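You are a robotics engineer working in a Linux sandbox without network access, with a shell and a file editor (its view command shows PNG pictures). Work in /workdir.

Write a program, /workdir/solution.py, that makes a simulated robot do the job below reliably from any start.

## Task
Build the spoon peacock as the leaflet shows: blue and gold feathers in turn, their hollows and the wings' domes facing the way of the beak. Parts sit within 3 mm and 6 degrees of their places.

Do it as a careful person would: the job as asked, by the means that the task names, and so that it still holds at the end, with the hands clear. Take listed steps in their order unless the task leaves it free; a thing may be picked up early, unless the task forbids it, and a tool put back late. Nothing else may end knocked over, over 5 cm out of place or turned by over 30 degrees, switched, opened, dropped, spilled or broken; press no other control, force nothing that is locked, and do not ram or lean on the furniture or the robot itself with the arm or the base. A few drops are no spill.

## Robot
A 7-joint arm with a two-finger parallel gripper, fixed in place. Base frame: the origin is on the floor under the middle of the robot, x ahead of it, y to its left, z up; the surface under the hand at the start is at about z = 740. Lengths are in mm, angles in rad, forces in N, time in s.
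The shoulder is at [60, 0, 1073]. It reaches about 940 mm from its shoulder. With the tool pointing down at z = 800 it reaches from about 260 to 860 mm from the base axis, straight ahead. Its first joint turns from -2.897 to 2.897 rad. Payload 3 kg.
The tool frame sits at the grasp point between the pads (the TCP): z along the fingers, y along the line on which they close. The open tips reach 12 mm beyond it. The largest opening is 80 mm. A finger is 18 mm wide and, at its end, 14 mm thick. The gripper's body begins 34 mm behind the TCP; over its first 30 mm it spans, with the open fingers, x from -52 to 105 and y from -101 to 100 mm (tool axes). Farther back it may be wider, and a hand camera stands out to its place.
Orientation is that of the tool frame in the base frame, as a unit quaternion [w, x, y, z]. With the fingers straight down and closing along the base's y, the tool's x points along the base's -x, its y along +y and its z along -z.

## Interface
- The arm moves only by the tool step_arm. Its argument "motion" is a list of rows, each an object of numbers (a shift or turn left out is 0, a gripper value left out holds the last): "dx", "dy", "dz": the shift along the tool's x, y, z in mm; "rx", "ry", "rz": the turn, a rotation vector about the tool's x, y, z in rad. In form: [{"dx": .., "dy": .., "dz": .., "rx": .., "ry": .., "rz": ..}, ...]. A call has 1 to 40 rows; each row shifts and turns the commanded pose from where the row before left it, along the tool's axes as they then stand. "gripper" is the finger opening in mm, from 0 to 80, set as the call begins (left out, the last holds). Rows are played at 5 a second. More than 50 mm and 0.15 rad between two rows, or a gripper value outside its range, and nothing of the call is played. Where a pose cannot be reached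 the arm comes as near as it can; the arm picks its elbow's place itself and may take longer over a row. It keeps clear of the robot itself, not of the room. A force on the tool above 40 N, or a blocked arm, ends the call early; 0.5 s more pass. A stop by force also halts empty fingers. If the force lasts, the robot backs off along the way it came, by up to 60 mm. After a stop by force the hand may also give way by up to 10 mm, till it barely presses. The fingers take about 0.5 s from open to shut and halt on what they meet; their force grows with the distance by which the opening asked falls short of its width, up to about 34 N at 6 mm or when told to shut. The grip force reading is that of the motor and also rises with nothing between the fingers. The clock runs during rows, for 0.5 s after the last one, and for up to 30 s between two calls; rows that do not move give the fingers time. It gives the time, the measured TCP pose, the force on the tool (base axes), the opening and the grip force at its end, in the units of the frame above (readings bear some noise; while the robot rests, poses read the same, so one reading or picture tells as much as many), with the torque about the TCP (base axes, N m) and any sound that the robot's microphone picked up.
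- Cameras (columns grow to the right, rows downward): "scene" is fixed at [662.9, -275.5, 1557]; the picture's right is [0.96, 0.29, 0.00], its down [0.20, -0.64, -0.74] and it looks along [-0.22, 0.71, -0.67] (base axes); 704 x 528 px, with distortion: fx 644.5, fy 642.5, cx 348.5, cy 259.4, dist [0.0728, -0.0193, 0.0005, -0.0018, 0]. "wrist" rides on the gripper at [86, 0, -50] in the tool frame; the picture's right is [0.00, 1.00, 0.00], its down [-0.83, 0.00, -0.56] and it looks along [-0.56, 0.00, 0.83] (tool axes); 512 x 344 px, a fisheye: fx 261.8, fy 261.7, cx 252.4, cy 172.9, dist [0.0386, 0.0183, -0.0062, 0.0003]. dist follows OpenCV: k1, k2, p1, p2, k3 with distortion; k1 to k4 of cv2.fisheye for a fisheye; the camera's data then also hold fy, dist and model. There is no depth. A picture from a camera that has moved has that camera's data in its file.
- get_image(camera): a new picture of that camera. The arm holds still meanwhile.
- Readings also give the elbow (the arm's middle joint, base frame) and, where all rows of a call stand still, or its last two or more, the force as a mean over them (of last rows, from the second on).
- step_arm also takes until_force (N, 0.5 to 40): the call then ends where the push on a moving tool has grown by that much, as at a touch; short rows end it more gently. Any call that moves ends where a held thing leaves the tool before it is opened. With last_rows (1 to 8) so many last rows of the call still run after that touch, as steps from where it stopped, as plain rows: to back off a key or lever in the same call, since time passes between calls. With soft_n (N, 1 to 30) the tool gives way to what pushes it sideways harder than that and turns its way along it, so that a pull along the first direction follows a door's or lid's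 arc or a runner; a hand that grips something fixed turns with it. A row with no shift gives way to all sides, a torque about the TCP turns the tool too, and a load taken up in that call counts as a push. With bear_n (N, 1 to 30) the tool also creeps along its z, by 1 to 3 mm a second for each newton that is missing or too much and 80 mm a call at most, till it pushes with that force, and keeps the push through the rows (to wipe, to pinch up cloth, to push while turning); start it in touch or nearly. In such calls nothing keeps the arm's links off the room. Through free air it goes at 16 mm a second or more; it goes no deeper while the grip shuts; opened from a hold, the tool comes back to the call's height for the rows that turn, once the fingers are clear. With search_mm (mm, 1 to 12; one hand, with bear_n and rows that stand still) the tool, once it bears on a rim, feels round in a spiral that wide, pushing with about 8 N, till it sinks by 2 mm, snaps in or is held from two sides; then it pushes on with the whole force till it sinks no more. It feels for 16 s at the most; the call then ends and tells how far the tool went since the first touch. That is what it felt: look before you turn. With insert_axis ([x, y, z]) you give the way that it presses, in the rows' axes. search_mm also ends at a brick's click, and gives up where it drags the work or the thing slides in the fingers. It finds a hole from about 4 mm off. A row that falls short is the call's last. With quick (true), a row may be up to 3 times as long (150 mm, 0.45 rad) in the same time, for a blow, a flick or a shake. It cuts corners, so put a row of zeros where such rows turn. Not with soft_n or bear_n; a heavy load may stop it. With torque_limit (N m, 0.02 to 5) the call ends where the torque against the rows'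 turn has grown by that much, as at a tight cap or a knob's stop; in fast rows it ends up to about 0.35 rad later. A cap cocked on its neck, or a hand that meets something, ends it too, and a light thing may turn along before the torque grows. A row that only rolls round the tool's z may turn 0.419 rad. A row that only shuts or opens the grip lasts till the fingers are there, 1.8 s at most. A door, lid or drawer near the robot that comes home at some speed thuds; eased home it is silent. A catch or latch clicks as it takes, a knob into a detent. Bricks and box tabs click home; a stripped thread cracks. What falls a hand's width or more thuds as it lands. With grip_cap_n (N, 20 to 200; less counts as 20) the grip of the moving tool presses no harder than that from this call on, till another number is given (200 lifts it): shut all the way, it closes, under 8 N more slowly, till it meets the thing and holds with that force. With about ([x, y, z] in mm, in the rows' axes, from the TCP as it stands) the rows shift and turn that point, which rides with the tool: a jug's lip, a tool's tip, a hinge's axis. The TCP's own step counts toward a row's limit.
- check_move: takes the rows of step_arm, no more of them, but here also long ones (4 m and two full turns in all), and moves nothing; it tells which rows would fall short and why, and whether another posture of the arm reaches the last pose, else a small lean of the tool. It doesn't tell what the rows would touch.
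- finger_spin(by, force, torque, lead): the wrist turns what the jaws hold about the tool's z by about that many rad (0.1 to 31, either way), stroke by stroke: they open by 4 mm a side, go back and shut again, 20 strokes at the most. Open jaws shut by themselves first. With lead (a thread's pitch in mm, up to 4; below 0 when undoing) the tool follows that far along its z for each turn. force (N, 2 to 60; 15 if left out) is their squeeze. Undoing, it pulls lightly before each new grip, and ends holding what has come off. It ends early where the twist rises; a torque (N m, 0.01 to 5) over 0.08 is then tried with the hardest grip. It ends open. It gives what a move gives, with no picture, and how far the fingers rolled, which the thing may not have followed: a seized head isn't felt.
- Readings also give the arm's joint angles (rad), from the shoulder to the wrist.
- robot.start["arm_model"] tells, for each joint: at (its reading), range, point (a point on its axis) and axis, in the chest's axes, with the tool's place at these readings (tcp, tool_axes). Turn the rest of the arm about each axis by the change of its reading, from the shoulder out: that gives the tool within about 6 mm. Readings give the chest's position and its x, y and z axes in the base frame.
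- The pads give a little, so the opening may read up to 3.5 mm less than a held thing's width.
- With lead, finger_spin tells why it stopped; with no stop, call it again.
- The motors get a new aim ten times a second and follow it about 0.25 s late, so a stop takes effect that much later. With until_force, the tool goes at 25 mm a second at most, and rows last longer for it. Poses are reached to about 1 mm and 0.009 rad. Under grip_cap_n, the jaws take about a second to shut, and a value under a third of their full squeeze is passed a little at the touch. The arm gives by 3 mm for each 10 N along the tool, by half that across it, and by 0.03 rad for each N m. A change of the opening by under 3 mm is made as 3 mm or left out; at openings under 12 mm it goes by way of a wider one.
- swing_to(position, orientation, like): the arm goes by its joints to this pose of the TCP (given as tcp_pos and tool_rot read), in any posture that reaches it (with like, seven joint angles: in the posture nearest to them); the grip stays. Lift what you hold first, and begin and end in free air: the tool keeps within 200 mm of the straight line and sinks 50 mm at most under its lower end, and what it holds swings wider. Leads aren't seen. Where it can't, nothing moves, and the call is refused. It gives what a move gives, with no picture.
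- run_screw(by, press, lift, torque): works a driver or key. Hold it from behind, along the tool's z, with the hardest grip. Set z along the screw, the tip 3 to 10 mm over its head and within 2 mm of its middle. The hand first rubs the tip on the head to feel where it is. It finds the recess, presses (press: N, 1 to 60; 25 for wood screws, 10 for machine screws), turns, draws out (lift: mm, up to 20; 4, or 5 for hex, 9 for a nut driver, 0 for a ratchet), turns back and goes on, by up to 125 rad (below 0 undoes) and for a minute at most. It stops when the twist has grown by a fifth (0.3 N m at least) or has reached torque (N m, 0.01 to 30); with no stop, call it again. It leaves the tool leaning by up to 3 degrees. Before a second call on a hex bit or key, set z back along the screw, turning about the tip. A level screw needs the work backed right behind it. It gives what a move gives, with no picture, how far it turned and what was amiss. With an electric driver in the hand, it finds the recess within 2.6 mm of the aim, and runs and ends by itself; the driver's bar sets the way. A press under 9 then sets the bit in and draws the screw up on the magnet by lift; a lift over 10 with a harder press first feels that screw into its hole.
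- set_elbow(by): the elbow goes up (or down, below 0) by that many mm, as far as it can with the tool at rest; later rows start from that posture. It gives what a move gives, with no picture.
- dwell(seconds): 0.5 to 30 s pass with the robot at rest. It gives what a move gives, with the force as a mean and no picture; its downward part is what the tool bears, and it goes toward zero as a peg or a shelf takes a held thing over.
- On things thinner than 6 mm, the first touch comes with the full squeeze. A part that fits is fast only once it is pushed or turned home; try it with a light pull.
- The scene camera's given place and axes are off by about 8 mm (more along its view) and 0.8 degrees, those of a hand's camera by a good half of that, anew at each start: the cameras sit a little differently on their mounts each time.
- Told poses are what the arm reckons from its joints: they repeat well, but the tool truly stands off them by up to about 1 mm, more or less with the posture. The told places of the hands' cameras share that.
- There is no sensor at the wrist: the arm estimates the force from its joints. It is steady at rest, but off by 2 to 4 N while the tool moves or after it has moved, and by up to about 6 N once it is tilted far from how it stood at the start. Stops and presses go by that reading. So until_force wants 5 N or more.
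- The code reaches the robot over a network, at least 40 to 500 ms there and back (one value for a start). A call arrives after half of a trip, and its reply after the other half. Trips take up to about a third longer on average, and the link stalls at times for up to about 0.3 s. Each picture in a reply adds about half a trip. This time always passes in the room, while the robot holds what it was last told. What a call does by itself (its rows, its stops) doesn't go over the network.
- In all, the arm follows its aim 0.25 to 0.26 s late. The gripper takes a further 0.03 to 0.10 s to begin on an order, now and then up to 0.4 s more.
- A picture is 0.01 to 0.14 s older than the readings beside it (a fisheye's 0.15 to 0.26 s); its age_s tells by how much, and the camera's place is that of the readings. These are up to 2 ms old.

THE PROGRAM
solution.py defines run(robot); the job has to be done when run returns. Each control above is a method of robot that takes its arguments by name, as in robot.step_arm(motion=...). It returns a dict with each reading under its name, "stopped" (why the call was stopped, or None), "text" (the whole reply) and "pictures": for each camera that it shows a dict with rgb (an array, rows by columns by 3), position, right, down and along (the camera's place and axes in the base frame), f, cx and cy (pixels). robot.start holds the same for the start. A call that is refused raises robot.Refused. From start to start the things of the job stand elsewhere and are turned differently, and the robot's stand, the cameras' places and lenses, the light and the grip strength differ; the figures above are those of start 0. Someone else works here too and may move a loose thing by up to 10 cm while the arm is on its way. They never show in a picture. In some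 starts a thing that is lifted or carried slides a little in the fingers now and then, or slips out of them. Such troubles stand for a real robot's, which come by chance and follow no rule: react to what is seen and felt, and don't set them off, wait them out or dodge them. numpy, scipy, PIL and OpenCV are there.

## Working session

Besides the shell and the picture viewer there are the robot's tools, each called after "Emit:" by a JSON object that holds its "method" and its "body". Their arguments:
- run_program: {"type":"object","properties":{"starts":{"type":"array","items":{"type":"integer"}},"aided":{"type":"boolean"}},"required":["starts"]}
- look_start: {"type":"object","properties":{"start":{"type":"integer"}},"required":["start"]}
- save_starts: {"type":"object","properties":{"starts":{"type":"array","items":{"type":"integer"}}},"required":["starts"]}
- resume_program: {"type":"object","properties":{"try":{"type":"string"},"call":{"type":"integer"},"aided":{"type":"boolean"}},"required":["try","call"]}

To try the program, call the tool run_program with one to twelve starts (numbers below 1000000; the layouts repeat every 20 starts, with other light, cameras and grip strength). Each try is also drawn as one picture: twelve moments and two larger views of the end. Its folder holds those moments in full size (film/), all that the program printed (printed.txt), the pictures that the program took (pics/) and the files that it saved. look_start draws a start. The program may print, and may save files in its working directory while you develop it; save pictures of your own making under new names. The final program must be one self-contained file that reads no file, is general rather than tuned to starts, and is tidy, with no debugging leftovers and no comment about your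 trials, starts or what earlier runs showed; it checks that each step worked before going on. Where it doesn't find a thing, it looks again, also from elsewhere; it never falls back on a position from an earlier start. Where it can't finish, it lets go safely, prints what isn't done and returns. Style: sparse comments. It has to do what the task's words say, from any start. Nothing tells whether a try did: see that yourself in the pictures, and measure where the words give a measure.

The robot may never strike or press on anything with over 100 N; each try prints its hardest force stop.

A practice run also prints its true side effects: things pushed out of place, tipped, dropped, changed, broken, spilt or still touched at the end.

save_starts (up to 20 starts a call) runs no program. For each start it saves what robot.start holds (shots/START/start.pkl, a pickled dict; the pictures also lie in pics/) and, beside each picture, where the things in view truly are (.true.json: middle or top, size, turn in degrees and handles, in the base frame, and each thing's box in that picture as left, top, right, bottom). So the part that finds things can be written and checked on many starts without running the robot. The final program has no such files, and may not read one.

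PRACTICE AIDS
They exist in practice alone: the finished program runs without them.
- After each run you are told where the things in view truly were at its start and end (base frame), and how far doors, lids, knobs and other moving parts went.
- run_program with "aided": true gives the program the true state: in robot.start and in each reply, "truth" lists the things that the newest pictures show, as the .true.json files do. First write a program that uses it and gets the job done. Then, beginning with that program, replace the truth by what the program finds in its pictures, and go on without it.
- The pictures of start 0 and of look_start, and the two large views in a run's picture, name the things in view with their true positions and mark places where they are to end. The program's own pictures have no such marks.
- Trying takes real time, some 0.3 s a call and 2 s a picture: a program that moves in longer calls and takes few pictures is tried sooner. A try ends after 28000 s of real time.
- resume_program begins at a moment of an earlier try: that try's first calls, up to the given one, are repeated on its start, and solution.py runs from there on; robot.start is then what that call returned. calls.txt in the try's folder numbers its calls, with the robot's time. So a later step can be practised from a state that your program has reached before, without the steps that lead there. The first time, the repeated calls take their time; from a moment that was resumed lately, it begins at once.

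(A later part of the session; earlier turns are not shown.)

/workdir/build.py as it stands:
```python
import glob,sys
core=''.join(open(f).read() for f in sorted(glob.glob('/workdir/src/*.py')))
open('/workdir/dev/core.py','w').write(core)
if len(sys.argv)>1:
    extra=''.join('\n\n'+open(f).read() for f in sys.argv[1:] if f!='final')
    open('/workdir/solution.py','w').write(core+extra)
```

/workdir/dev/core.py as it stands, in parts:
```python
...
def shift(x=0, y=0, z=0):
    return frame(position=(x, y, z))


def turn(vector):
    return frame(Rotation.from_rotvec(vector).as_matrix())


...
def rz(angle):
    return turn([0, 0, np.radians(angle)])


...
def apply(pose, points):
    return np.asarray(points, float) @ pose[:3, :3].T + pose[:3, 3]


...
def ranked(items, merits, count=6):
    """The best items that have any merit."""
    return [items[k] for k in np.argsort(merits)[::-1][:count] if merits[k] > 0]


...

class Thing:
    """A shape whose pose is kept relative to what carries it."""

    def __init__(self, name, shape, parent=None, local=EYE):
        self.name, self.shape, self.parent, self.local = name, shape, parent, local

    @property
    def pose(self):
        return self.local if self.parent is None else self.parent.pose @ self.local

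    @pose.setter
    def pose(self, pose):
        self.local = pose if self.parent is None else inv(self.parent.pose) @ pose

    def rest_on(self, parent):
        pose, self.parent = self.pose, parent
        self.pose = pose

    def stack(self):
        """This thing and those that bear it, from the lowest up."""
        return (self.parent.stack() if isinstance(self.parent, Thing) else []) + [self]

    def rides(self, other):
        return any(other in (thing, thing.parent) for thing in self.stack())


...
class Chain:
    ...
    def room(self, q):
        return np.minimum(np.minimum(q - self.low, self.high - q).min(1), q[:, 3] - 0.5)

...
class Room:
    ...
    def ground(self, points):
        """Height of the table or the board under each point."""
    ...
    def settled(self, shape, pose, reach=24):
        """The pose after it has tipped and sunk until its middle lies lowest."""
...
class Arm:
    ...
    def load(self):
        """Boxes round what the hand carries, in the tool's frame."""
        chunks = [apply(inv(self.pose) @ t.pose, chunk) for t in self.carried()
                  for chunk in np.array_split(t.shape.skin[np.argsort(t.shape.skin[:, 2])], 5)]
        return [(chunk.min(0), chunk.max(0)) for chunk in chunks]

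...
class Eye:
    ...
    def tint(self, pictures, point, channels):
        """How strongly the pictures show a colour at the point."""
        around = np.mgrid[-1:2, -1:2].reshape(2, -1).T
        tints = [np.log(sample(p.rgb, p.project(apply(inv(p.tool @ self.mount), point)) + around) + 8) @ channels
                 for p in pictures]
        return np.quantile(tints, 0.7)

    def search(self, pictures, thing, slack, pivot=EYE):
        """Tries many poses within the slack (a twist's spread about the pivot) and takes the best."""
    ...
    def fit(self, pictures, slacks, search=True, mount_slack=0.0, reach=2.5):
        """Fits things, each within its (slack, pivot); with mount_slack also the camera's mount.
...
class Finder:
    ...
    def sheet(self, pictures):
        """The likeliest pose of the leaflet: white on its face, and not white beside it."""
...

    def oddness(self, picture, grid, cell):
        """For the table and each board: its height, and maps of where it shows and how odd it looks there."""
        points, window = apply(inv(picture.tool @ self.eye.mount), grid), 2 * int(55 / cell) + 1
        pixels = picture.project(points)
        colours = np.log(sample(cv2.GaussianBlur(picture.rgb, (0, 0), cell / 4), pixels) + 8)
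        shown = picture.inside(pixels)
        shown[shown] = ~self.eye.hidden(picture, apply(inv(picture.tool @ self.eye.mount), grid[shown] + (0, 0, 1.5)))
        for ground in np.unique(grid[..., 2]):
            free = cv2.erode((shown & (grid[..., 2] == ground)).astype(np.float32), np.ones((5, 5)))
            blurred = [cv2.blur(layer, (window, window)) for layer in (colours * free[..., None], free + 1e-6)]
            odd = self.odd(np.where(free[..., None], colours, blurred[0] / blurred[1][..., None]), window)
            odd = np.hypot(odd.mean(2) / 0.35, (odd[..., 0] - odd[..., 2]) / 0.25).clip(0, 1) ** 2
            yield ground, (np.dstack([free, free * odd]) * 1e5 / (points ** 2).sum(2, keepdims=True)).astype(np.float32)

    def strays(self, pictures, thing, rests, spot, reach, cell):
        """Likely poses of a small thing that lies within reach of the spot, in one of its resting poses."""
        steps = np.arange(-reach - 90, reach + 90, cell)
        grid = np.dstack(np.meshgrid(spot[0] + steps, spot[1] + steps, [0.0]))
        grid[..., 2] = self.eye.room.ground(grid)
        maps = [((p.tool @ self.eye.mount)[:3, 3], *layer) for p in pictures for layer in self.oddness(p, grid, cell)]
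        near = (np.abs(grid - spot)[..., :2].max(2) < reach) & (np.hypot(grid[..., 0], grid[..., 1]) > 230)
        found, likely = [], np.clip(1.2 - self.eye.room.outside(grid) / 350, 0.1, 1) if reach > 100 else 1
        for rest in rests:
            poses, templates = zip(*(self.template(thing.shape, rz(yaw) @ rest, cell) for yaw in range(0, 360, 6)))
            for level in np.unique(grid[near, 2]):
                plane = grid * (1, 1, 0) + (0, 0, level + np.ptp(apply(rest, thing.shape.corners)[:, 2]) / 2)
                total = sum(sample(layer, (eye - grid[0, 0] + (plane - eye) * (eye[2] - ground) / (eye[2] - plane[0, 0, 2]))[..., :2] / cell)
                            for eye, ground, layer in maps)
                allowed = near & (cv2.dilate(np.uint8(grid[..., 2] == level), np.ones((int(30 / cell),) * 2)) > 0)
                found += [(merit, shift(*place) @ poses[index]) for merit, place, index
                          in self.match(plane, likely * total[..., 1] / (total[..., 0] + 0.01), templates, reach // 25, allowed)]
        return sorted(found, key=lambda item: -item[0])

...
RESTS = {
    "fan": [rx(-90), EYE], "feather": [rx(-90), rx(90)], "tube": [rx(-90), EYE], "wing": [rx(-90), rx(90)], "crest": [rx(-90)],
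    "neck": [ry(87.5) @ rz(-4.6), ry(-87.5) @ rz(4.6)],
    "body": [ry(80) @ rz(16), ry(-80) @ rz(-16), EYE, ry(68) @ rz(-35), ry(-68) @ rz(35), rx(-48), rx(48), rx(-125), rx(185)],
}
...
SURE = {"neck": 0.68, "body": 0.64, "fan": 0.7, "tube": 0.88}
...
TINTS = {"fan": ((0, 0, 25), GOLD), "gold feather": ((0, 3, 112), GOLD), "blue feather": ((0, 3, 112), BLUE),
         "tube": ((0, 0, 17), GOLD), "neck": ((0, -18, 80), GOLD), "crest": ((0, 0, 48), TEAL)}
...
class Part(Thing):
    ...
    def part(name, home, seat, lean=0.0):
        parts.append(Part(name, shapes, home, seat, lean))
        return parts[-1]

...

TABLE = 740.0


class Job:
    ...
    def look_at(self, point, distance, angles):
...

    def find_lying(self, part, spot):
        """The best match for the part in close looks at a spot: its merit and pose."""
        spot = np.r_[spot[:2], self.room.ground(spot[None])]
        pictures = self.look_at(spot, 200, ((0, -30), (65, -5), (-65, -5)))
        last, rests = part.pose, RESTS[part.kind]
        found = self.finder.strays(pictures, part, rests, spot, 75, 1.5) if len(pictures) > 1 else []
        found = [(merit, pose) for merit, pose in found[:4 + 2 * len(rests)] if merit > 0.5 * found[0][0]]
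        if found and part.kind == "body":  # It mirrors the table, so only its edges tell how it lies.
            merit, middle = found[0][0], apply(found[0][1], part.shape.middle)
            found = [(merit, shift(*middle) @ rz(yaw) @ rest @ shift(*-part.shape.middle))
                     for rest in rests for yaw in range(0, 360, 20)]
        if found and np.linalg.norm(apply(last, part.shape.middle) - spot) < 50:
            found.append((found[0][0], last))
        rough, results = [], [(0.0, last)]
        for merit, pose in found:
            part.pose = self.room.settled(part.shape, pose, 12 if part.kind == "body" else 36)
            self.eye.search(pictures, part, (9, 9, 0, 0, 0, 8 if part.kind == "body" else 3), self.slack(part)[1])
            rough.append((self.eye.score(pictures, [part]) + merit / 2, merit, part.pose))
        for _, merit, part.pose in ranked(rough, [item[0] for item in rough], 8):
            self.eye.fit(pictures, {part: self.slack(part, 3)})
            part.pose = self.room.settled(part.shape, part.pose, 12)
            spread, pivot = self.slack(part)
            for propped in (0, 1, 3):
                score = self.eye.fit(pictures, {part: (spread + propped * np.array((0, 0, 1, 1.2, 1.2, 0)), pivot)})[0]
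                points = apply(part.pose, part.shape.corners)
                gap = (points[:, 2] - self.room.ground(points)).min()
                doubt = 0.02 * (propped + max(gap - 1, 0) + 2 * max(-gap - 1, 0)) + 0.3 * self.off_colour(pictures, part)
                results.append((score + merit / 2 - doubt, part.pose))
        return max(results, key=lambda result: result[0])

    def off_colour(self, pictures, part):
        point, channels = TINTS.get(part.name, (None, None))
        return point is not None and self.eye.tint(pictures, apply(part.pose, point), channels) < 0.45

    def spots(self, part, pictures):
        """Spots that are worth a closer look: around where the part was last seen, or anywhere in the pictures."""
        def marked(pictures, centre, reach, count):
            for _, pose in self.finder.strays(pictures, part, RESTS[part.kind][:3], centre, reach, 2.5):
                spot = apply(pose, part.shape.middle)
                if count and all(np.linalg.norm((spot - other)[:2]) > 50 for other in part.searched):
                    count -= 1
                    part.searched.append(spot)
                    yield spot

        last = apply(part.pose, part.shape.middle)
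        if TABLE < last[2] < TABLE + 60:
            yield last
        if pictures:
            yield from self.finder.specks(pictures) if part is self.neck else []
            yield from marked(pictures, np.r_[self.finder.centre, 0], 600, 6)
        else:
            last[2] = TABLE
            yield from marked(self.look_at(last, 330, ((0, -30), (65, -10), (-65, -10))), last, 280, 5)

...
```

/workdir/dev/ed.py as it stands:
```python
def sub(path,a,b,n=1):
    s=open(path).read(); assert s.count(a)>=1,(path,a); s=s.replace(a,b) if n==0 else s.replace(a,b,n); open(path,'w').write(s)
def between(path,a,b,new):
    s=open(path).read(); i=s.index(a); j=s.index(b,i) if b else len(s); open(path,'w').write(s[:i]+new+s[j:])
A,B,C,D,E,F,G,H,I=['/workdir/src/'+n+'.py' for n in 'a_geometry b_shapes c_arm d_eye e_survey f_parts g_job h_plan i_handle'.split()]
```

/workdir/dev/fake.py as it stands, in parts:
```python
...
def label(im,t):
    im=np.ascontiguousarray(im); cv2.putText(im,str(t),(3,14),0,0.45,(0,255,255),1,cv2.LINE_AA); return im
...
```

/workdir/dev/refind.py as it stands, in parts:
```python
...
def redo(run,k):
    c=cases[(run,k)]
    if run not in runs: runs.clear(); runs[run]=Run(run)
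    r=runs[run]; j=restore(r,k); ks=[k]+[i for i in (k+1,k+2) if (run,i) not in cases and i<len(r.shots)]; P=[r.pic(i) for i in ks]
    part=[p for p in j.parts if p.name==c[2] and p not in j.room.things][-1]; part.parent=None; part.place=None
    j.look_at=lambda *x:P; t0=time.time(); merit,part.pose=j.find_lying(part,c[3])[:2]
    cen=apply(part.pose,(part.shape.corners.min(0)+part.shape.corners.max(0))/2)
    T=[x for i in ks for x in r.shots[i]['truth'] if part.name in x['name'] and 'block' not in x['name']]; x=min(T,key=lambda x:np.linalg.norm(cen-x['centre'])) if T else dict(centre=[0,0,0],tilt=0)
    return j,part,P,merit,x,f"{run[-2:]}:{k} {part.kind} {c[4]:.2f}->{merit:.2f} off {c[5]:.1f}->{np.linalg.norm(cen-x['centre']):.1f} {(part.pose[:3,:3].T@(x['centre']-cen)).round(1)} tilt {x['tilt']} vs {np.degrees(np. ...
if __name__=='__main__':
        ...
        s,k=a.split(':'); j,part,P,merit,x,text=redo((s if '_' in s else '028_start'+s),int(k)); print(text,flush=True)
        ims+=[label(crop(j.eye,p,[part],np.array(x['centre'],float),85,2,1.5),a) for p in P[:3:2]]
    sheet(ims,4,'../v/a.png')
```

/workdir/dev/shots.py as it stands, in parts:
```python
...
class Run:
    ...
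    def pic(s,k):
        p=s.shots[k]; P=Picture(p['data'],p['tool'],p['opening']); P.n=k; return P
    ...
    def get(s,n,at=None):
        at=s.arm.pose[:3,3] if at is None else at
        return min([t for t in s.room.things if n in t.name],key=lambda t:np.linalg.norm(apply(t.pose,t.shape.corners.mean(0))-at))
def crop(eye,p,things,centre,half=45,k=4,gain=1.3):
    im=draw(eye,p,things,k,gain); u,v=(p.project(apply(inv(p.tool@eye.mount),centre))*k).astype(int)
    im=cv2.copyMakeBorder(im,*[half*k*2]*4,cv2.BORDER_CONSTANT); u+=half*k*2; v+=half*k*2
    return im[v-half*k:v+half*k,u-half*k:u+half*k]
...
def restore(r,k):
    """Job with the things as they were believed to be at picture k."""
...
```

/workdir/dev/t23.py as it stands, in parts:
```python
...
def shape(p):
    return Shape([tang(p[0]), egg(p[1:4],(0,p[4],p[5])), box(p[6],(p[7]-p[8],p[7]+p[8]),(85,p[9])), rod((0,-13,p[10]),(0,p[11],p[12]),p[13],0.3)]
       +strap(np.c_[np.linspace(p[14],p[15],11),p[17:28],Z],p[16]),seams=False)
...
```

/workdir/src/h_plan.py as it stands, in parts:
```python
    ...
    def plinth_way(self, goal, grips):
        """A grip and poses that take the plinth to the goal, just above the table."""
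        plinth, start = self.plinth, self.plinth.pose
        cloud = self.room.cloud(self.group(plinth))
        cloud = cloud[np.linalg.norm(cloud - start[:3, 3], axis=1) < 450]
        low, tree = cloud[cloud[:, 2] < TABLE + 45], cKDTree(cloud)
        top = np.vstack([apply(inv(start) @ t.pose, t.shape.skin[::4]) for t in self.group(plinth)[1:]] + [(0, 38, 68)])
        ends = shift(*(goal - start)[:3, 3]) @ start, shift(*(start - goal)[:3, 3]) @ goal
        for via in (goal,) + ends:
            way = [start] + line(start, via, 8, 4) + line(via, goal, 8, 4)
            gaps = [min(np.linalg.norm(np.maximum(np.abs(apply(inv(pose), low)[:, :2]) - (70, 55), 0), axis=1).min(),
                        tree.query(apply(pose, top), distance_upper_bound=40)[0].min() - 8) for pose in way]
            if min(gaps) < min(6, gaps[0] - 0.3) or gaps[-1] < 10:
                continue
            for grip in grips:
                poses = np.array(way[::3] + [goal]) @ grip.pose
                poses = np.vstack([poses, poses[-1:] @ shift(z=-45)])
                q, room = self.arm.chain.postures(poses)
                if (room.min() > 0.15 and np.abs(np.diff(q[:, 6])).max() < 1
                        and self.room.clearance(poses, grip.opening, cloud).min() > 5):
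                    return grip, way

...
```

```bash
cd /workdir; sed -i 's/if (room.min() > 0.15 and np.abs/if (room.min() > 0.06 and np.abs/' src/h_plan.py; python build.py; cd dev; python refind.py 029_start60:28 029_start60:65 029_start65:85 029_start66:51 029_start68:52 029_start69:75 029_start69:155 029_start70:55 029_start68:103 029_start68:135
```

```text
60:28 fan 0.48->0.48 off 21.5->21.3 [-20.3   0.    6.4] tilt 78 vs 115 up [ 0.1 -0.9 -0.4] t4
60:65 fan 0.66->0.62 off 32.8->32.9 [-0.3  0.8 32.9] tilt 78 vs 107 up [-0.2 -0.9 -0.3] t5
65:85 fan 0.53->0.59 off 3.7->4.7 [-4.7 -0.7 -0.1] tilt 80 vs 83 up [-0.3 -1.   0.1] t6
66:51 fan 0.61->0.53 off 10.0->16.6 [ 7.9  5.3 13.6] tilt 94 vs 107 up [ 0.  -1.  -0.3] t5
68:52 fan 0.51->0.50 off 24.5->27.7 [-24.1  -1.5  13.5] tilt 94 vs 94 up [ 0.  -1.  -0.1] t3
69:75 fan 0.61->0.60 off 15.8->16.6 [11.1  9.9  7.4] tilt 94 vs 104 up [ 0.1 -1.  -0.2] t4
69:155 fan 0.61->0.55 off 31.2->31.3 [-1.5 -2.4 31.1] tilt 94 vs 94 up [-0.  -1.  -0.1] t5
70:55 fan 0.55->0.55 off 27.7->27.7 [ -3.2 -27.2   4.1] tilt 129 vs 94 up [ 0.  -1.  -0.1] t6
68:103 body 0.50->0.50 off 26.9->27.4 [-11.7  15.8  19.1] tilt 108 vs 168 up [ 0.1 -0.2 -1. ] t38
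68:135 body 0.69->0.65 off 341.0->345.1 [-172.1  -69.9  290.9] tilt 108 vs 71 up [ 0.8 -0.5  0.3] t27Traceback (most recent call last):
  File "/workdir/dev/refind.py", line 19, in <module>
    sheet(ims,4,'../v/a.png')
    ~~~~~^^^^^^^^^^^^^^^^^^^^
  File "/workdir/dev/fake.py", line 38, in sheet
    cv2.imwrite(path,np.vstack([np.hstack(ims[k:k+cols]) for k in range(0,len(ims),cols)]))
                                ~~~~~~~~~^^^^^^^^^^^^^^^
    return _nx.concatenate(arrs, 1, dtype=dtype, casting=casting)
           ~~~~~~~~~~~~~~~^^^^^^^^^^^^^^^^^^^^^^^^^^^^^^^^^^^^^^^
ValueError: all the input array dimensions except for the concatenation axis must match exactly, but along dimension 0, the array at index 0 has size 340 and the array at index 2 has size 0
```

View /workdir/v/a.png

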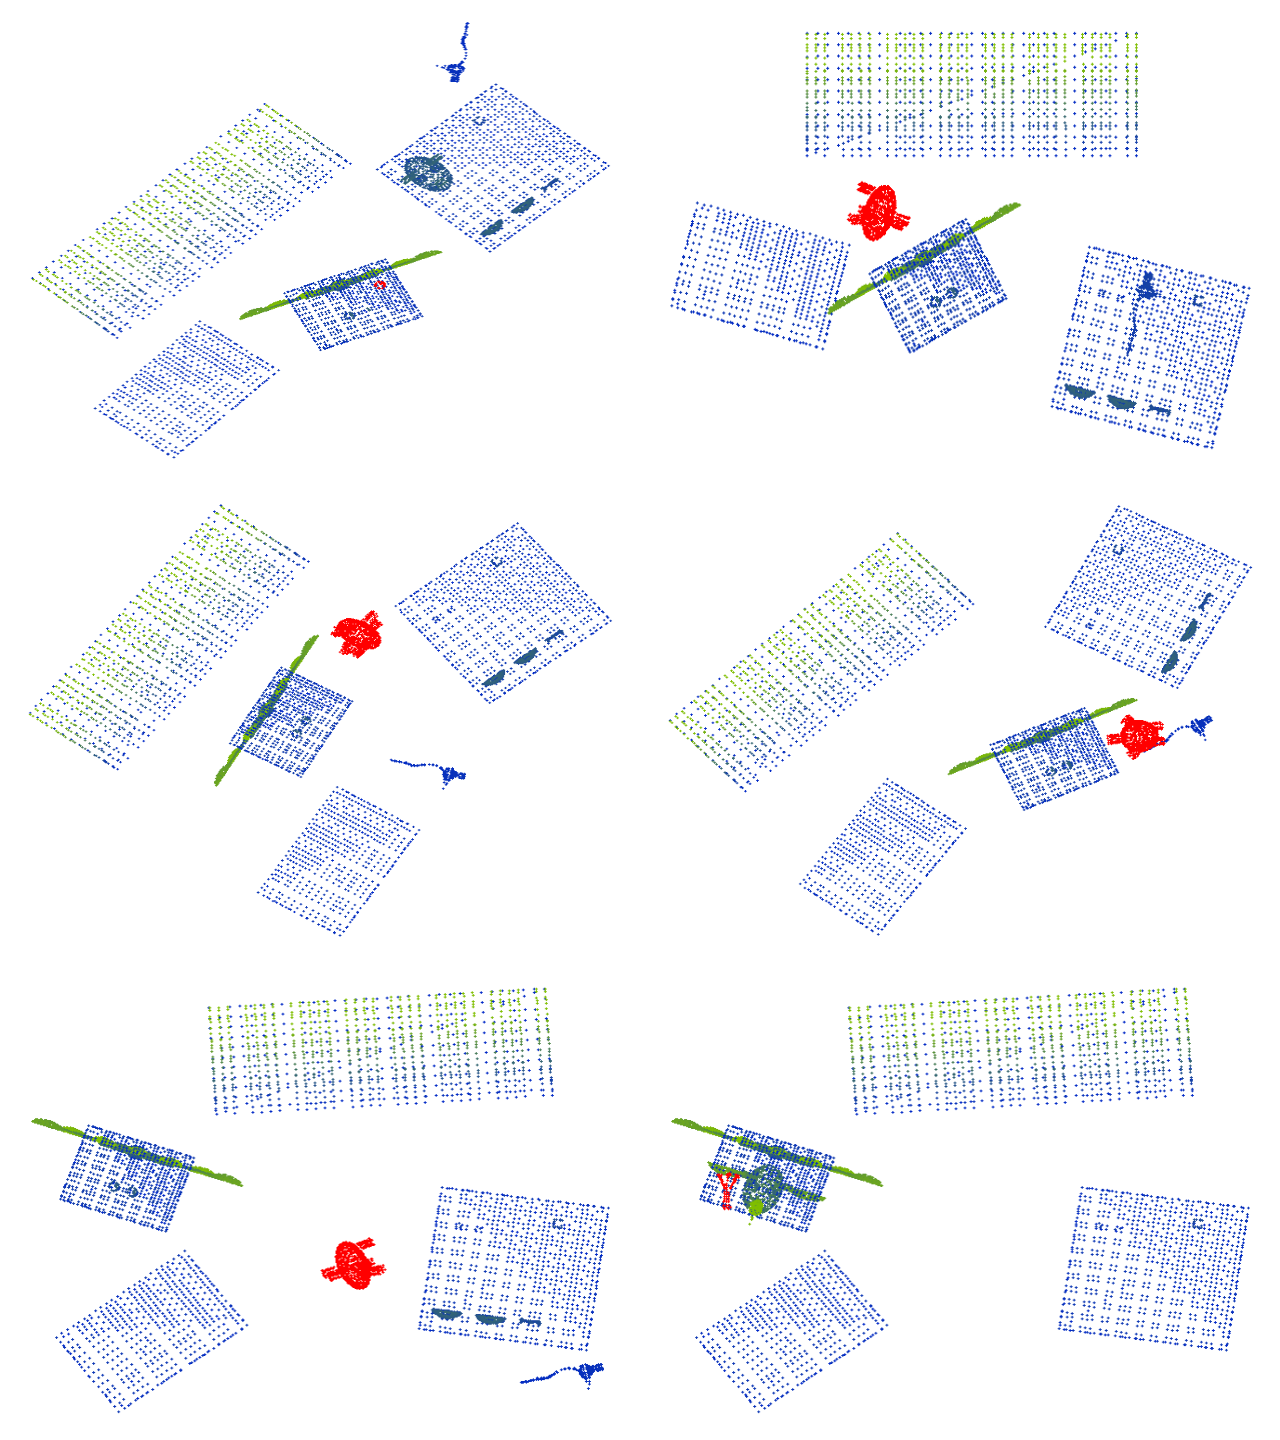

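```bash
cd /workdir/dev; sed -i "s/np.array(x\['centre'\],float),85,2,1.5)/apply(part.pose,part.shape.middle),85,2,1.5)/" refind.py; python refind.py 029_start60:28 029_start60:65 029_start65:85 029_start66:51 029_start68:52 029_start69:75 029_start69:155 029_start70:55 >/dev/null
```

```text
(no output)
```

View /workdir/v/a.png

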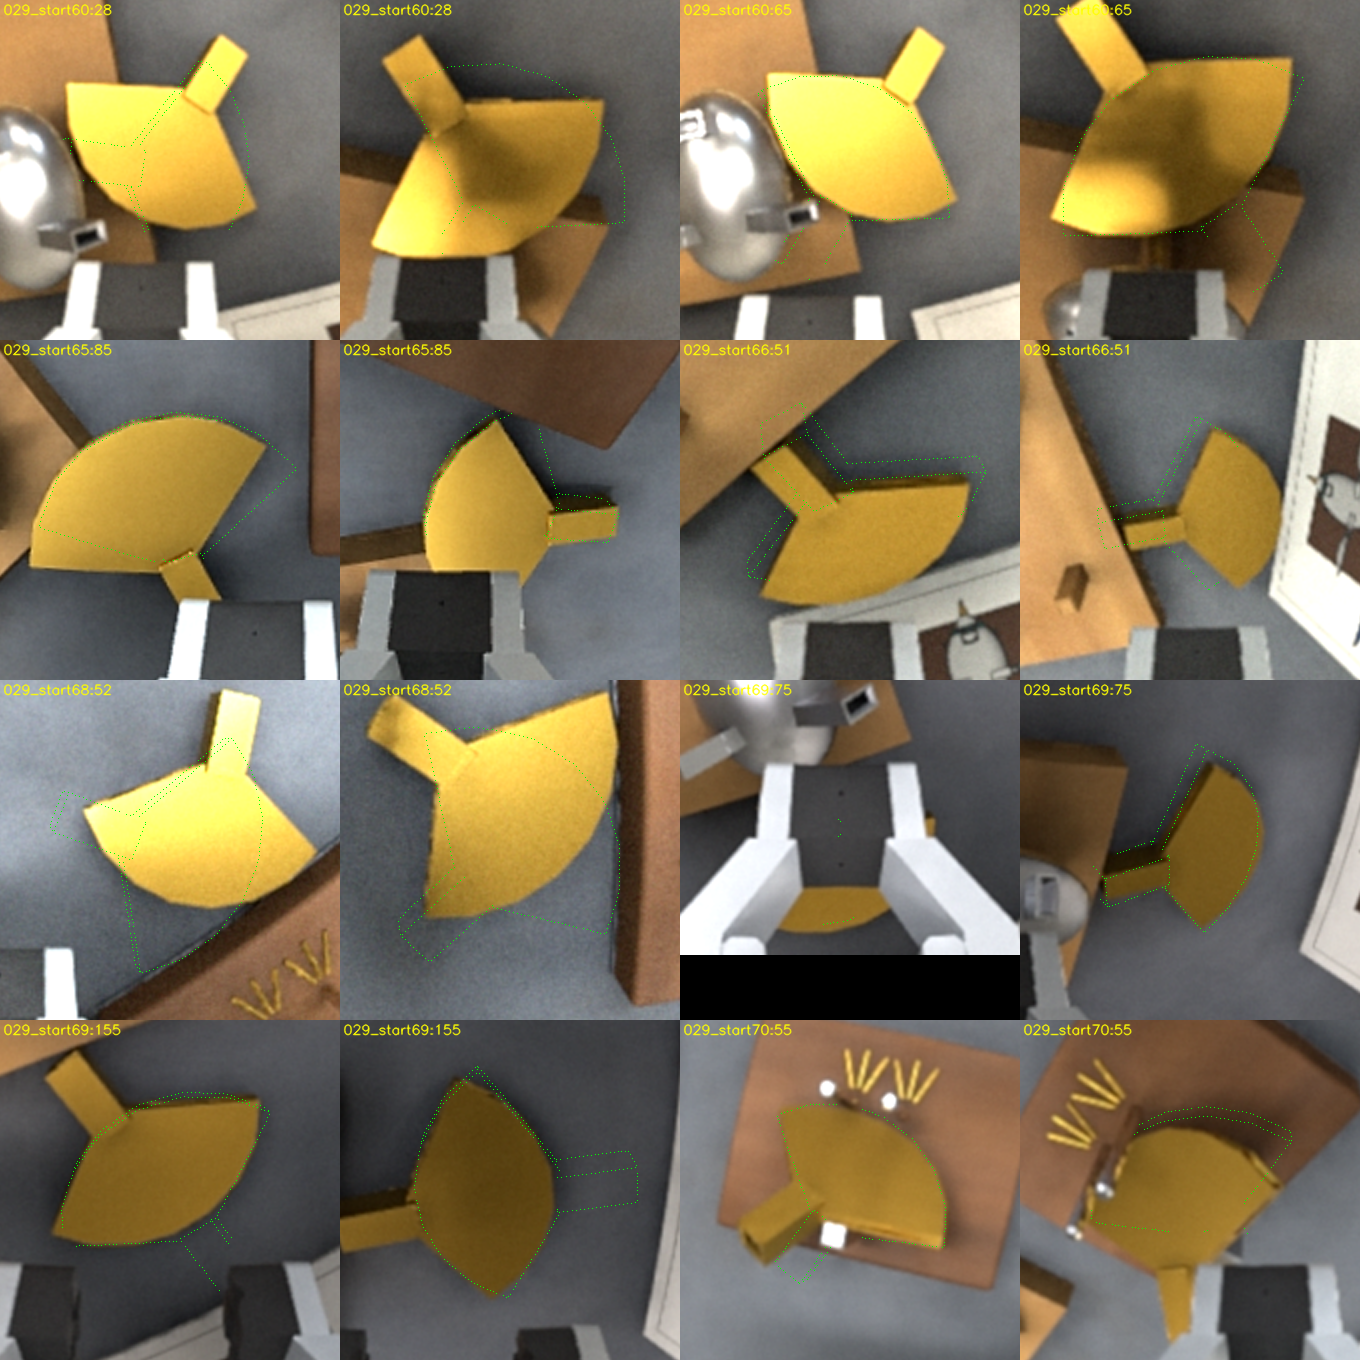

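```bash
cd /workdir; PYTHONPATH=dev python - <<'E'
from ed import *
between(G,'    def find_lying','    def off_colour','''    def find_lying(self, part, spot):
        """The best match for the part in close looks at a spot: its merit and pose.

        Where the blot that it makes does not tell how a bulky part lies, its edges are tried in every turn.
        """
        spot = np.r_[spot[:2], self.room.ground(spot[None])]
        pictures = self.look_at(spot, 200, ((0, -30), (65, -5), (-65, -5)))
        last, rests = part.pose, RESTS[part.kind]
        found = self.finder.strays(pictures, part, rests, spot, 75, 1.5) if len(pictures) > 1 else []
        if not found or found[0][0] <= 0:
            return 0.0, last
        blot, middle = found[0][0], apply(found[0][1], part.shape.middle)
        found = [(merit, pose) for merit, pose in found[:4 + 2 * len(rests)] if merit > 0.5 * blot]
        found += [(blot, last)] * int(np.linalg.norm(apply(last, part.shape.middle) - spot) < 50)
        results = self.match(pictures, part, found, 12 if part.kind == "body" else 36, (9, 9, 0, 0, 0, 3))
        for turns, slack in (([rz(yaw) @ rest for rest in rests for yaw in range(0, 360, 20)], (10, 10, 0, 0, 0, 8)),
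                             (map(frame, Rotation.random(300, self.random).as_matrix()), (10, 10, 7, 10, 10, 10))):
            if part.kind in ("fan", "body") and blot > BLOT and max(merit for merit, _ in results) < SURE[part.kind]:
                found = [(blot, shift(*middle) @ pose @ shift(*-part.shape.middle)) for pose in turns]
                results += self.match(pictures, part, found, 0, slack)
        return max(results, key=lambda result: result[0])

    def match(self, pictures, part, guesses, tipping, slack):
        """Refines the best of the guesses (merit and pose) at how a part lies."""
        guesses, results = [(merit, self.room.settled(part.shape, pose, tipping)) for merit, pose in guesses], []
        for count in (24, 8):
            scores = []
            for k, (merit, part.pose) in enumerate(guesses):
                self.eye.search(pictures, part, slack, self.slack(part)[1])
                scores.append(self.eye.score(pictures, [part]) + merit / 2)
                guesses[k] = merit, part.pose
            guesses, slack = ranked(guesses, scores, count), np.maximum(slack, (0, 0, 3, 4, 1, 4)) * 0.7
        for merit, part.pose in guesses:
            self.eye.fit(pictures, {part: self.slack(part, 3)})
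            free, part.pose = part.pose, self.room.settled(part.shape, part.pose, 12)
            for propped in (0, 1, 3):
                part.pose = free if propped == 3 else part.pose
                spread, pivot = self.slack(part)
                score = self.eye.fit(pictures, {part: (spread + propped * np.array((0, 0, 1, 1.2, 1.2, 0)), pivot)})[0]
                points = apply(part.pose, part.shape.corners)
                gap = (points[:, 2] - self.room.ground(points)).min()
                doubt = 0.02 * (propped + max(gap - 1, 0) + 2 * max(-gap - 1, 0)) + 0.3 * self.off_colour(pictures, part)
                results.append((score + merit / 2 - doubt, part.pose))
        return results

''')
sub(G,'TABLE = 740.0\n','TABLE = 740.0\nBLOT = 0.0\n')
sub(E,'def oddness(self, picture, grid, cell):','def oddness(self, picture, grid, cell, width):')
sub(E,'2 * int(55 / cell) + 1','2 * int(width / cell) + 1')
sub(E,'self.oddness(p, grid, cell)]','self.oddness(p, grid, cell, 100 if thing.name in ("fan", "body") else 55)]')
sub('/workdir/dev/refind.py','j.look_at=lambda *x:P;','j.look_at=lambda *x:P; M=[]; mt=j.match; j.match=lambda *x:(lambda r:(M.append(f"[{x[2][0][0]:.2f}|{max(m for m,_ in r):.2f}]"),r)[1])(mt(*x));')
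sub('/workdir/dev/refind.py',' t{time.time()-t0:.0f}"',' t{time.time()-t0:.0f} "+"".join(M)')
E
python build.py; cd dev;  export OMP_NUM_THREADS=1 OPENBLAS_NUM_THREADS=1; (python refind.py 029_start68:103 029_start68:135 029_start68:118 029_start66:139 029_start66:136 029_start60:157 >b.txt 2>&1 &  python refind.py 029_start60:28 029_start60:65 029_start65:85 029_start66:51 029_start68:52 029_start69:75 029_start69:155 029_start70:55 >a.txt 2>&1; wait); cat a.txt b.txt
```

```text
60:28 fan 0.48->0.99 off 21.5->1.1 [-0.   0.2 -1. ] tilt 78 vs 78 up [ 0.2 -1.   0.2] t12 [0.54|0.60][0.54|0.99]
60:65 fan 0.66->0.95 off 32.8->1.9 [-0.5  1.4 -1.2] tilt 78 vs 78 up [ 0.2 -1.   0.2] t12 [0.52|0.62][0.52|0.95]
65:85 fan 0.53->0.92 off 3.7->0.9 [0.7 0.6 0.2] tilt 80 vs 81 up [-0.3 -0.9  0.2] t14 [0.43|0.50][0.43|0.92]
66:51 fan 0.61->0.55 off 10.0->11.0 [3.1 6.2 8.6] tilt 94 vs 107 up [ 0.  -1.  -0.3] t42 [0.56|0.55][0.56|0.51][0.56|0.47]
68:52 fan 0.51->1.00 off 24.5->0.5 [ 0.4 -0.1 -0.1] tilt 94 vs 94 up [-0.  -1.  -0.1] t3 [0.55|1.00]
69:75 fan 0.61->0.52 off 15.8->77.7 [ 23.9  50.6 -54. ] tilt 94 vs 2 up [-0. -0.  1.] t36 [0.47|0.39][0.47|0.52][0.47|0.50]
69:155 fan 0.61->0.91 off 31.2->0.3 [ 0.3 -0.2  0.2] tilt 94 vs 94 up [-0.  -1.  -0.1] t47 [0.43|0.36][0.43|0.54][0.43|0.91]
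70:55 fan 0.55->0.84 off 27.7->0.5 [-0.  -0.  -0.5] tilt 129 vs 128 up [-0.3  0.7 -0.6] t45 [0.45|0.44][0.45|0.54][0.45|0.84]
68:103 body 0.50->0.50 off 26.9->27.7 [-12.6  15.9  18.8] tilt 108 vs 167 up [ 0.1 -0.2 -1. ] t112 [0.46|0.46][0.46|0.50][0.46|0.50]
68:135 body 0.69->0.62 off 341.0->371.8 [  76.9 -339.6  130.4] tilt 108 vs 78 up [0.9 0.3 0.2] t81 [0.60|0.59][0.60|0.62][0.60|0.58]
68:118 body 0.48->0.48 off 410.8->399.8 [396.8 -48.   -7.2] tilt 108 vs 3 up [0. 0. 1.] t88 [0.46|0.42][0.46|0.47][0.46|0.48]
66:139 body 0.68->0.68 off 0.7->0.5 [-0.1 -0.5  0. ] tilt 0 vs 0 up [-0.  0.  1.] t48 [0.43|0.51][0.43|0.68]
66:136 body 0.46->0.46 off 492.5->518.4 [ 347.1 -383.5   33.1] tilt 0 vs 175 up [ 0.  -0.1 -1. ] t94 [0.44|0.44][0.44|0.46][0.44|0.45]
60:157 body 0.70->0.69 off 1.1->1.1 [-0.3  1.   0.4] tilt 79 vs 78 up [0.9 0.3 0.2] t48 [0.47|0.51][0.47|0.69]
```

```bash
cd /workdir/dev; cat > t62.py <<'E'
from shots import *
import pickle,sys
cases={(c[0],c[1]):c for c in pickle.load(open('lyings.pkl','rb'))}; ims=[]
for a in sys.argv[1:]:
    s,k=a.split(':'); k=int(k); r=Run(s); j=restore(r,k); c=cases[(s,k)]; spot=np.r_[c[3][:2],760]
    ims+=[label(crop(j.eye,r.pic(i),[],spot,85,2,1.3),a) for i in (k,k+1,k+2)]
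sheet(ims,3,'../v/a.png')
E
python t62.py 029_start68:103 029_start68:135 029_start68:118; grep -n "lying\|find body\|DROP" ../runs/029_start68/log.txt | sed 's/  */ /g' | cut -c1-200 | sed -n 8,30p
```

```text
56: 302.4 c133 lying 47 [490.1 285.6 759.4] 0.97 [-0.3 -0.9 0.2] truth [-13.3 -98.7 17. ] off [0.5 0.8 0.3] tilt 80 vs 80.1
68: 349.0 c151 lying 52 [529.3 283. 758. ] 0.51 [-0. -1. -0.1] truth [ -13.9 -102.5 7.9] off [-21.3 -1.2 12. ] tilt 94 vs 93.8
69: 363.9 c157 lying 55 [518.1 341.1 746.5] 1.04 [-0. -1. -0.1] truth [ -13.9 -102.5 7.9] off [ 0.5 -0.2 -0.1] tilt 94 vs 93.8
80: 414.6 c177 lying 60 [454.8 342.9 746.4] 1.04 [ 0. -1. -0.1] truth [ -51.2 -117.4 7.8] off [-0.2 -0.1 -0.1] tilt 94 vs 93.9
169: 610.5 c300 DROP body [691.5 289.3 878.4] rel [183.7 -61.4 140.1]
171: 613.1 c302 find body 
172: 638.0 c314 lying 103 [619.3 302.1 765.2] 0.5 [ 0.1 -0.2 -1. ] truth [112.2 -82. 30.3] off [-12.8 15.9 17.5] tilt 108 vs 165.5
173: 679.9 c320 lying 106 [630.7 294.2 788.3] 0.47 [ 0.2 -0.3 -0.9] truth [112.2 -82. 30.3] off [-15.2 19.8 12.7] tilt 108 vs 160.3
174: 721.2 c326 lying 109 [864.9 57.5 777.8] 0.34 [-0. -0. 1.] truth [112.2 -82. 30.3] off [-433.6 25.6 -12.5] tilt 108 vs 0.9
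175: 762.2 c332 lying 112 [808.3 27.2 777.8] 0.45 [0. 0. 1.] truth [112.2 -82. 30.3] off [404.9 25.4 -7.2] tilt 108 vs 0.2
176: 803.4 c338 lying 115 [888.3 1.3 777.8] 0.43 [ 0. -0. 1.] truth [112.2 -82. 30.3] off [412.2 -30.3 -6.9] tilt 108 vs 0.7
177: 842.4 c344 lying 118 [919.9 174.9 777.8] 0.48 [-0. -0. 1.] truth [112.2 -82. 30.3] off [ 49. 407.8 -4.5] tilt 108 vs 0.3
178: 878.5 c348 lying 121 [995.2 141.6 777.8] 0.46 [ 0. -0. 1.] truth [112.2 -82. 30.3] off [-207.3 389.7 -3. ] tilt 108 vs 0.4
179: 919.5 c354 lying 123 [923.7 17.6 777.8] 0.4 [-0. 0.7 0.7] truth [112.2 -82. 30.3] off [-430.5 -140.6 149.3] tilt 108 vs 47.6
180: 956.8 c358 lying 126 [1002. 22.8 769.6] 0.42 [-0.9 0.3 0.2] truth [112.2 -82. 30.3] off [ 100.2 441.6 -131.1] tilt 108 vs 78.4
183:1012.1 c373 find body 
184:1033.9 c377 lying 135 [881.5 568.2 777.8] 0.69 [ 0.8 -0.5 0.3] truth [111.7 -82. 30.5] off [-103.5 44.5 321.9] tilt 108 vs 70.6
```

View /workdir/v/a.png

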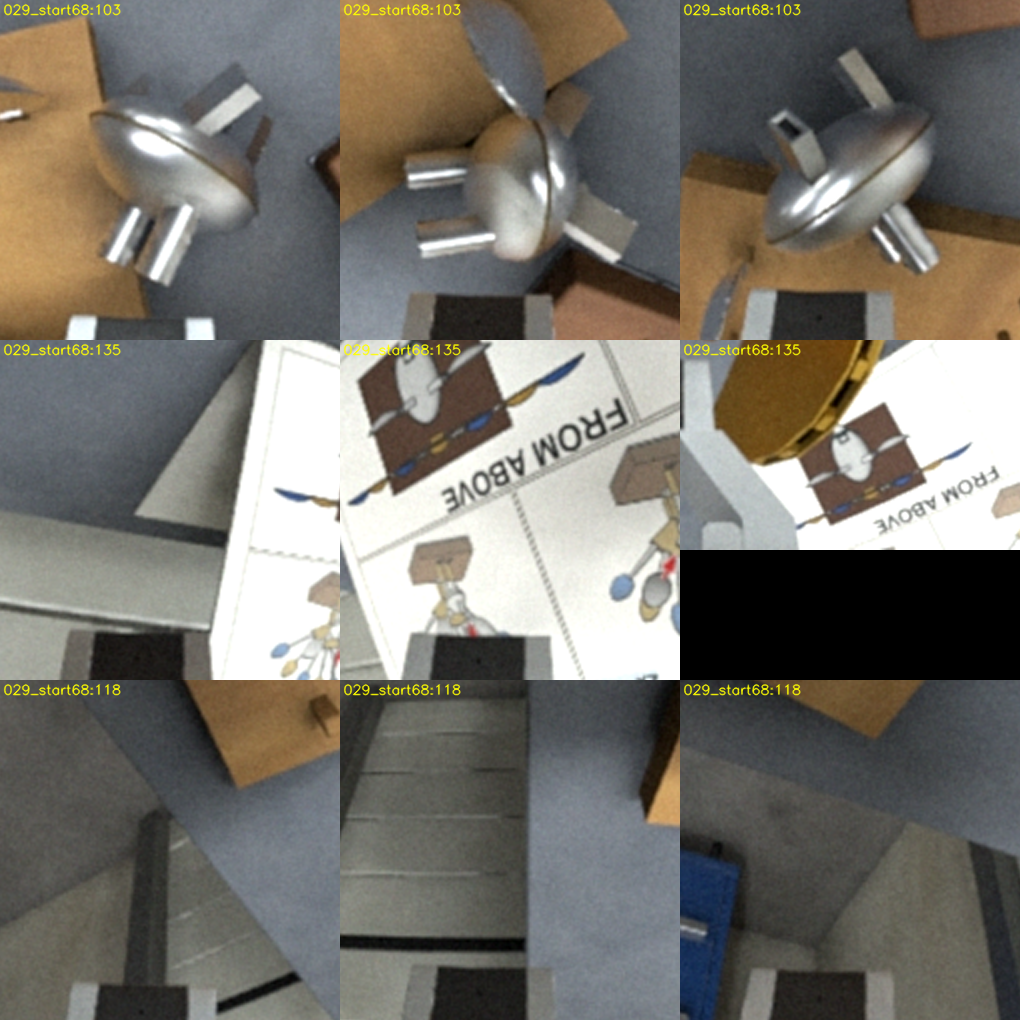

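```bash
cd /workdir; PYTHONPATH=dev python - <<'E'
from ed import *
between(G,'        blot, middle = found[0][0]','    def off_colour','''        found = [(merit, pose) for merit, pose in found if merit > 0.5 * found[0][0]]
        blots = {round(lowest(part.shape, pose)): (merit, pose) for merit, pose in found[::-1]}
        guesses = found[:4 + 2 * len(rests)]
        guesses += [(merit, self.room.settled(part.shape, pose, 12 if part.kind == "body" else 36)) for merit, pose in guesses]
        guesses += [(found[0][0], last)] * int(np.linalg.norm(apply(last, part.shape.middle) - spot) < 50)
        results = self.match(pictures, part, guesses, (9, 9, 0, 0, 0, 3))
        for turns, slack in (([rz(yaw) @ rest for rest in rests for yaw in range(0, 360, 20)], (10, 10, 0, 0, 0, 8)),
                             (map(frame, Rotation.random(250, self.random).as_matrix()), (10, 10, 7, 10, 10, 10))):
            if part.kind in ("fan", "body") and 0.4 < max(merit for merit, _ in results) + 0.1 * (last[2, 3] > 0) < SURE[part.kind] + 0.1:
                guesses = [(merit, shift(*apply(pose, part.shape.middle)[:2] - apply(way, part.shape.middle)[:2],
                                         level - lowest(part.shape, way)) @ way)
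                           for way in turns for level, (merit, pose) in blots.items()]
                results += self.match(pictures, part, guesses, slack)
        return max(results, key=lambda result: result[0])

    def match(self, pictures, part, guesses, slack):
        """Refines the best of the guesses (merit and pose) at how a part lies."""
        for count in (24, 8):
            scores = []
            for k, (merit, part.pose) in enumerate(guesses):
                self.eye.search(pictures, part, slack, self.slack(part)[1])
                scores.append(self.eye.score(pictures, [part]) + merit / 2)
                guesses[k] = merit, part.pose
            guesses, slack = ranked(guesses, scores, count), np.maximum(slack, (0, 0, 3, 4, 1, 4)) * 0.7
        results = []
        for merit, part.pose in guesses:
            self.eye.fit(pictures, {part: self.slack(part, 3)})
            free, part.pose = part.pose, self.room.settled(part.shape, part.pose, 12)
            for propped in (0, 1, 3):
                part.pose = free if propped == 3 else part.pose
                spread, pivot = self.slack(part)
                score = self.eye.fit(pictures, {part: (spread + propped * np.array((0, 0, 1, 1.2, 1.2, 0)), pivot)})[0]
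                results.append((score + merit / 2 - 0.02 * propped - self.doubt(pictures, part), part.pose))
        return results

    def doubt(self, pictures, part):
        """What speaks against a lying pose: it floats, it sinks in, its colour is off or one picture alone shows it."""
        points, (spot, channels) = apply(part.pose, part.shape.corners), TINTS.get(part.name, (None, None))
        gap = (points[:, 2] - self.room.ground(points)).min()
        pale = spot is not None and self.eye.tint(pictures, apply(part.pose, spot), channels) < 0.45
        second = sorted(self.eye.score([picture], [part]) for picture in pictures)[-2]
        return 0.02 * max(gap - 1, 0) + 0.04 * max(-gap - 1, 0) + 0.3 * pale + max(0.25 - second, 0)

''')
between(G,'    def off_colour','    def spots','')
sub(G,'BLOT = 0.0\n','')
sub(G,'0.4 < max(merit for merit, _ in results) + 0.1 * (last[2, 3] > 0) < SURE[part.kind] + 0.1','max(merit for merit, _ in results) < SURE[part.kind]')
sub(B,'class Thing:','''def lowest(shape, pose):
    return apply(pose, shape.corners)[:, 2].min()


class Thing:''')
E
python build.py; cd dev;  export OMP_NUM_THREADS=1 OPENBLAS_NUM_THREADS=1; (python refind.py 029_start68:103 029_start68:106 029_start68:135  029_start66:139 029_start60:157 >b.txt 2>&1 &  python refind.py 029_start60:28 029_start60:65 029_start65:85 029_start66:51 029_start66:42 029_start68:52 029_start69:75 029_start69:155 029_start69:222 029_start70:55 029_start70:58 >a.txt 2>&1; wait); cat a.txt b.txt
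```

```text
60:28 fan 0.48->0.98 off 21.5->1.7 [-0.4  1.1 -1.2] tilt 78 vs 78 up [ 0.2 -1.   0.2] t12 [0.54|0.60][0.49|0.98]
60:65 fan 0.66->0.95 off 32.8->1.9 [-0.5  1.4 -1.2] tilt 78 vs 78 up [ 0.2 -1.   0.2] t13 [0.52|0.62][0.45|0.95]
65:85 fan 0.53->0.93 off 3.7->0.9 [0.7 0.  0.5] tilt 80 vs 81 up [-0.3 -0.9  0.2] t16 [0.43|0.55][0.43|0.93]
66:51 fan 0.61->0.93 off 10.0->0.6 [-0.4 -0.4  0.2] tilt 94 vs 94 up [-0.  -1.  -0.1] t12 [0.56|0.54][0.55|0.93]
66:42 fan 0.61->0.92 off 9.6->0.6 [-0.3 -0.4  0.3] tilt 94 vs 94 up [ 0.  -1.  -0.1] t12 [0.56|0.53][0.53|0.92]
68:52 fan 0.51->1.00 off 24.5->0.5 [ 0.4 -0.1 -0.1] tilt 94 vs 94 up [-0.  -1.  -0.1] t4 [0.55|1.00]
69:75 fan 0.61->0.56 off 15.8->8.5 [1.8 8.1 1.8] tilt 94 vs 106 up [-0.  -1.  -0.3] t30 [0.47|0.56][0.40|0.50][0.40|0.50]
69:155 fan 0.61->0.91 off 31.2->0.3 [ 0.2 -0.2  0.1] tilt 94 vs 94 up [-0.  -1.  -0.1] t14 [0.43|0.31][0.43|0.91]
69:222 fan 0.44->0.87 off 17.2->0.4 [ 0.1 -0.4 -0. ] tilt 94 vs 94 up [-0.  -1.  -0.1] t5 [0.46|0.87]
70:55 fan 0.55->0.84 off 27.7->0.5 [-0.  -0.  -0.5] tilt 129 vs 128 up [-0.3  0.7 -0.6] t38 [0.45|0.43][0.45|0.54][0.45|0.84]
70:58 fan 0.50->0.83 off 28.3->0.2 [ 0.2 -0.1 -0.1] tilt 129 vs 128 up [-0.3  0.7 -0.6] t40 [0.45|0.50][0.45|0.44][0.45|0.83]
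68:103 body 0.50->0.75 off 26.9->0.6 [-0.5  0.3 -0. ] tilt 108 vs 108 up [-0.8  0.5 -0.3] t104 [0.46|0.45][0.41|0.47][0.41|0.75]
68:106 body 0.47->0.71 off 28.0->1.0 [-0.9  0.4  0.1] tilt 108 vs 108 up [-0.8  0.5 -0.3] t107 [0.42|0.45][0.42|0.46][0.42|0.71]
68:135 body 0.69->0.37 off 341.0->371.8 [  76.9 -339.6  130.4] tilt 108 vs 78 up [0.9 0.3 0.2] t24 [0.60|0.34][0.60|0.37][0.60|0.33]
66:139 body 0.68->0.68 off 0.7->0.6 [-0.3 -0.6  0.1] tilt 0 vs 0 up [0. 0. 1.] t41 [0.43|0.51][0.43|0.68]
60:157 body 0.70->0.69 off 1.1->1.1 [-0.3  1.   0.4] tilt 79 vs 78 up [0.9 0.3 0.2] t37 [0.47|0.51][0.47|0.69]
```

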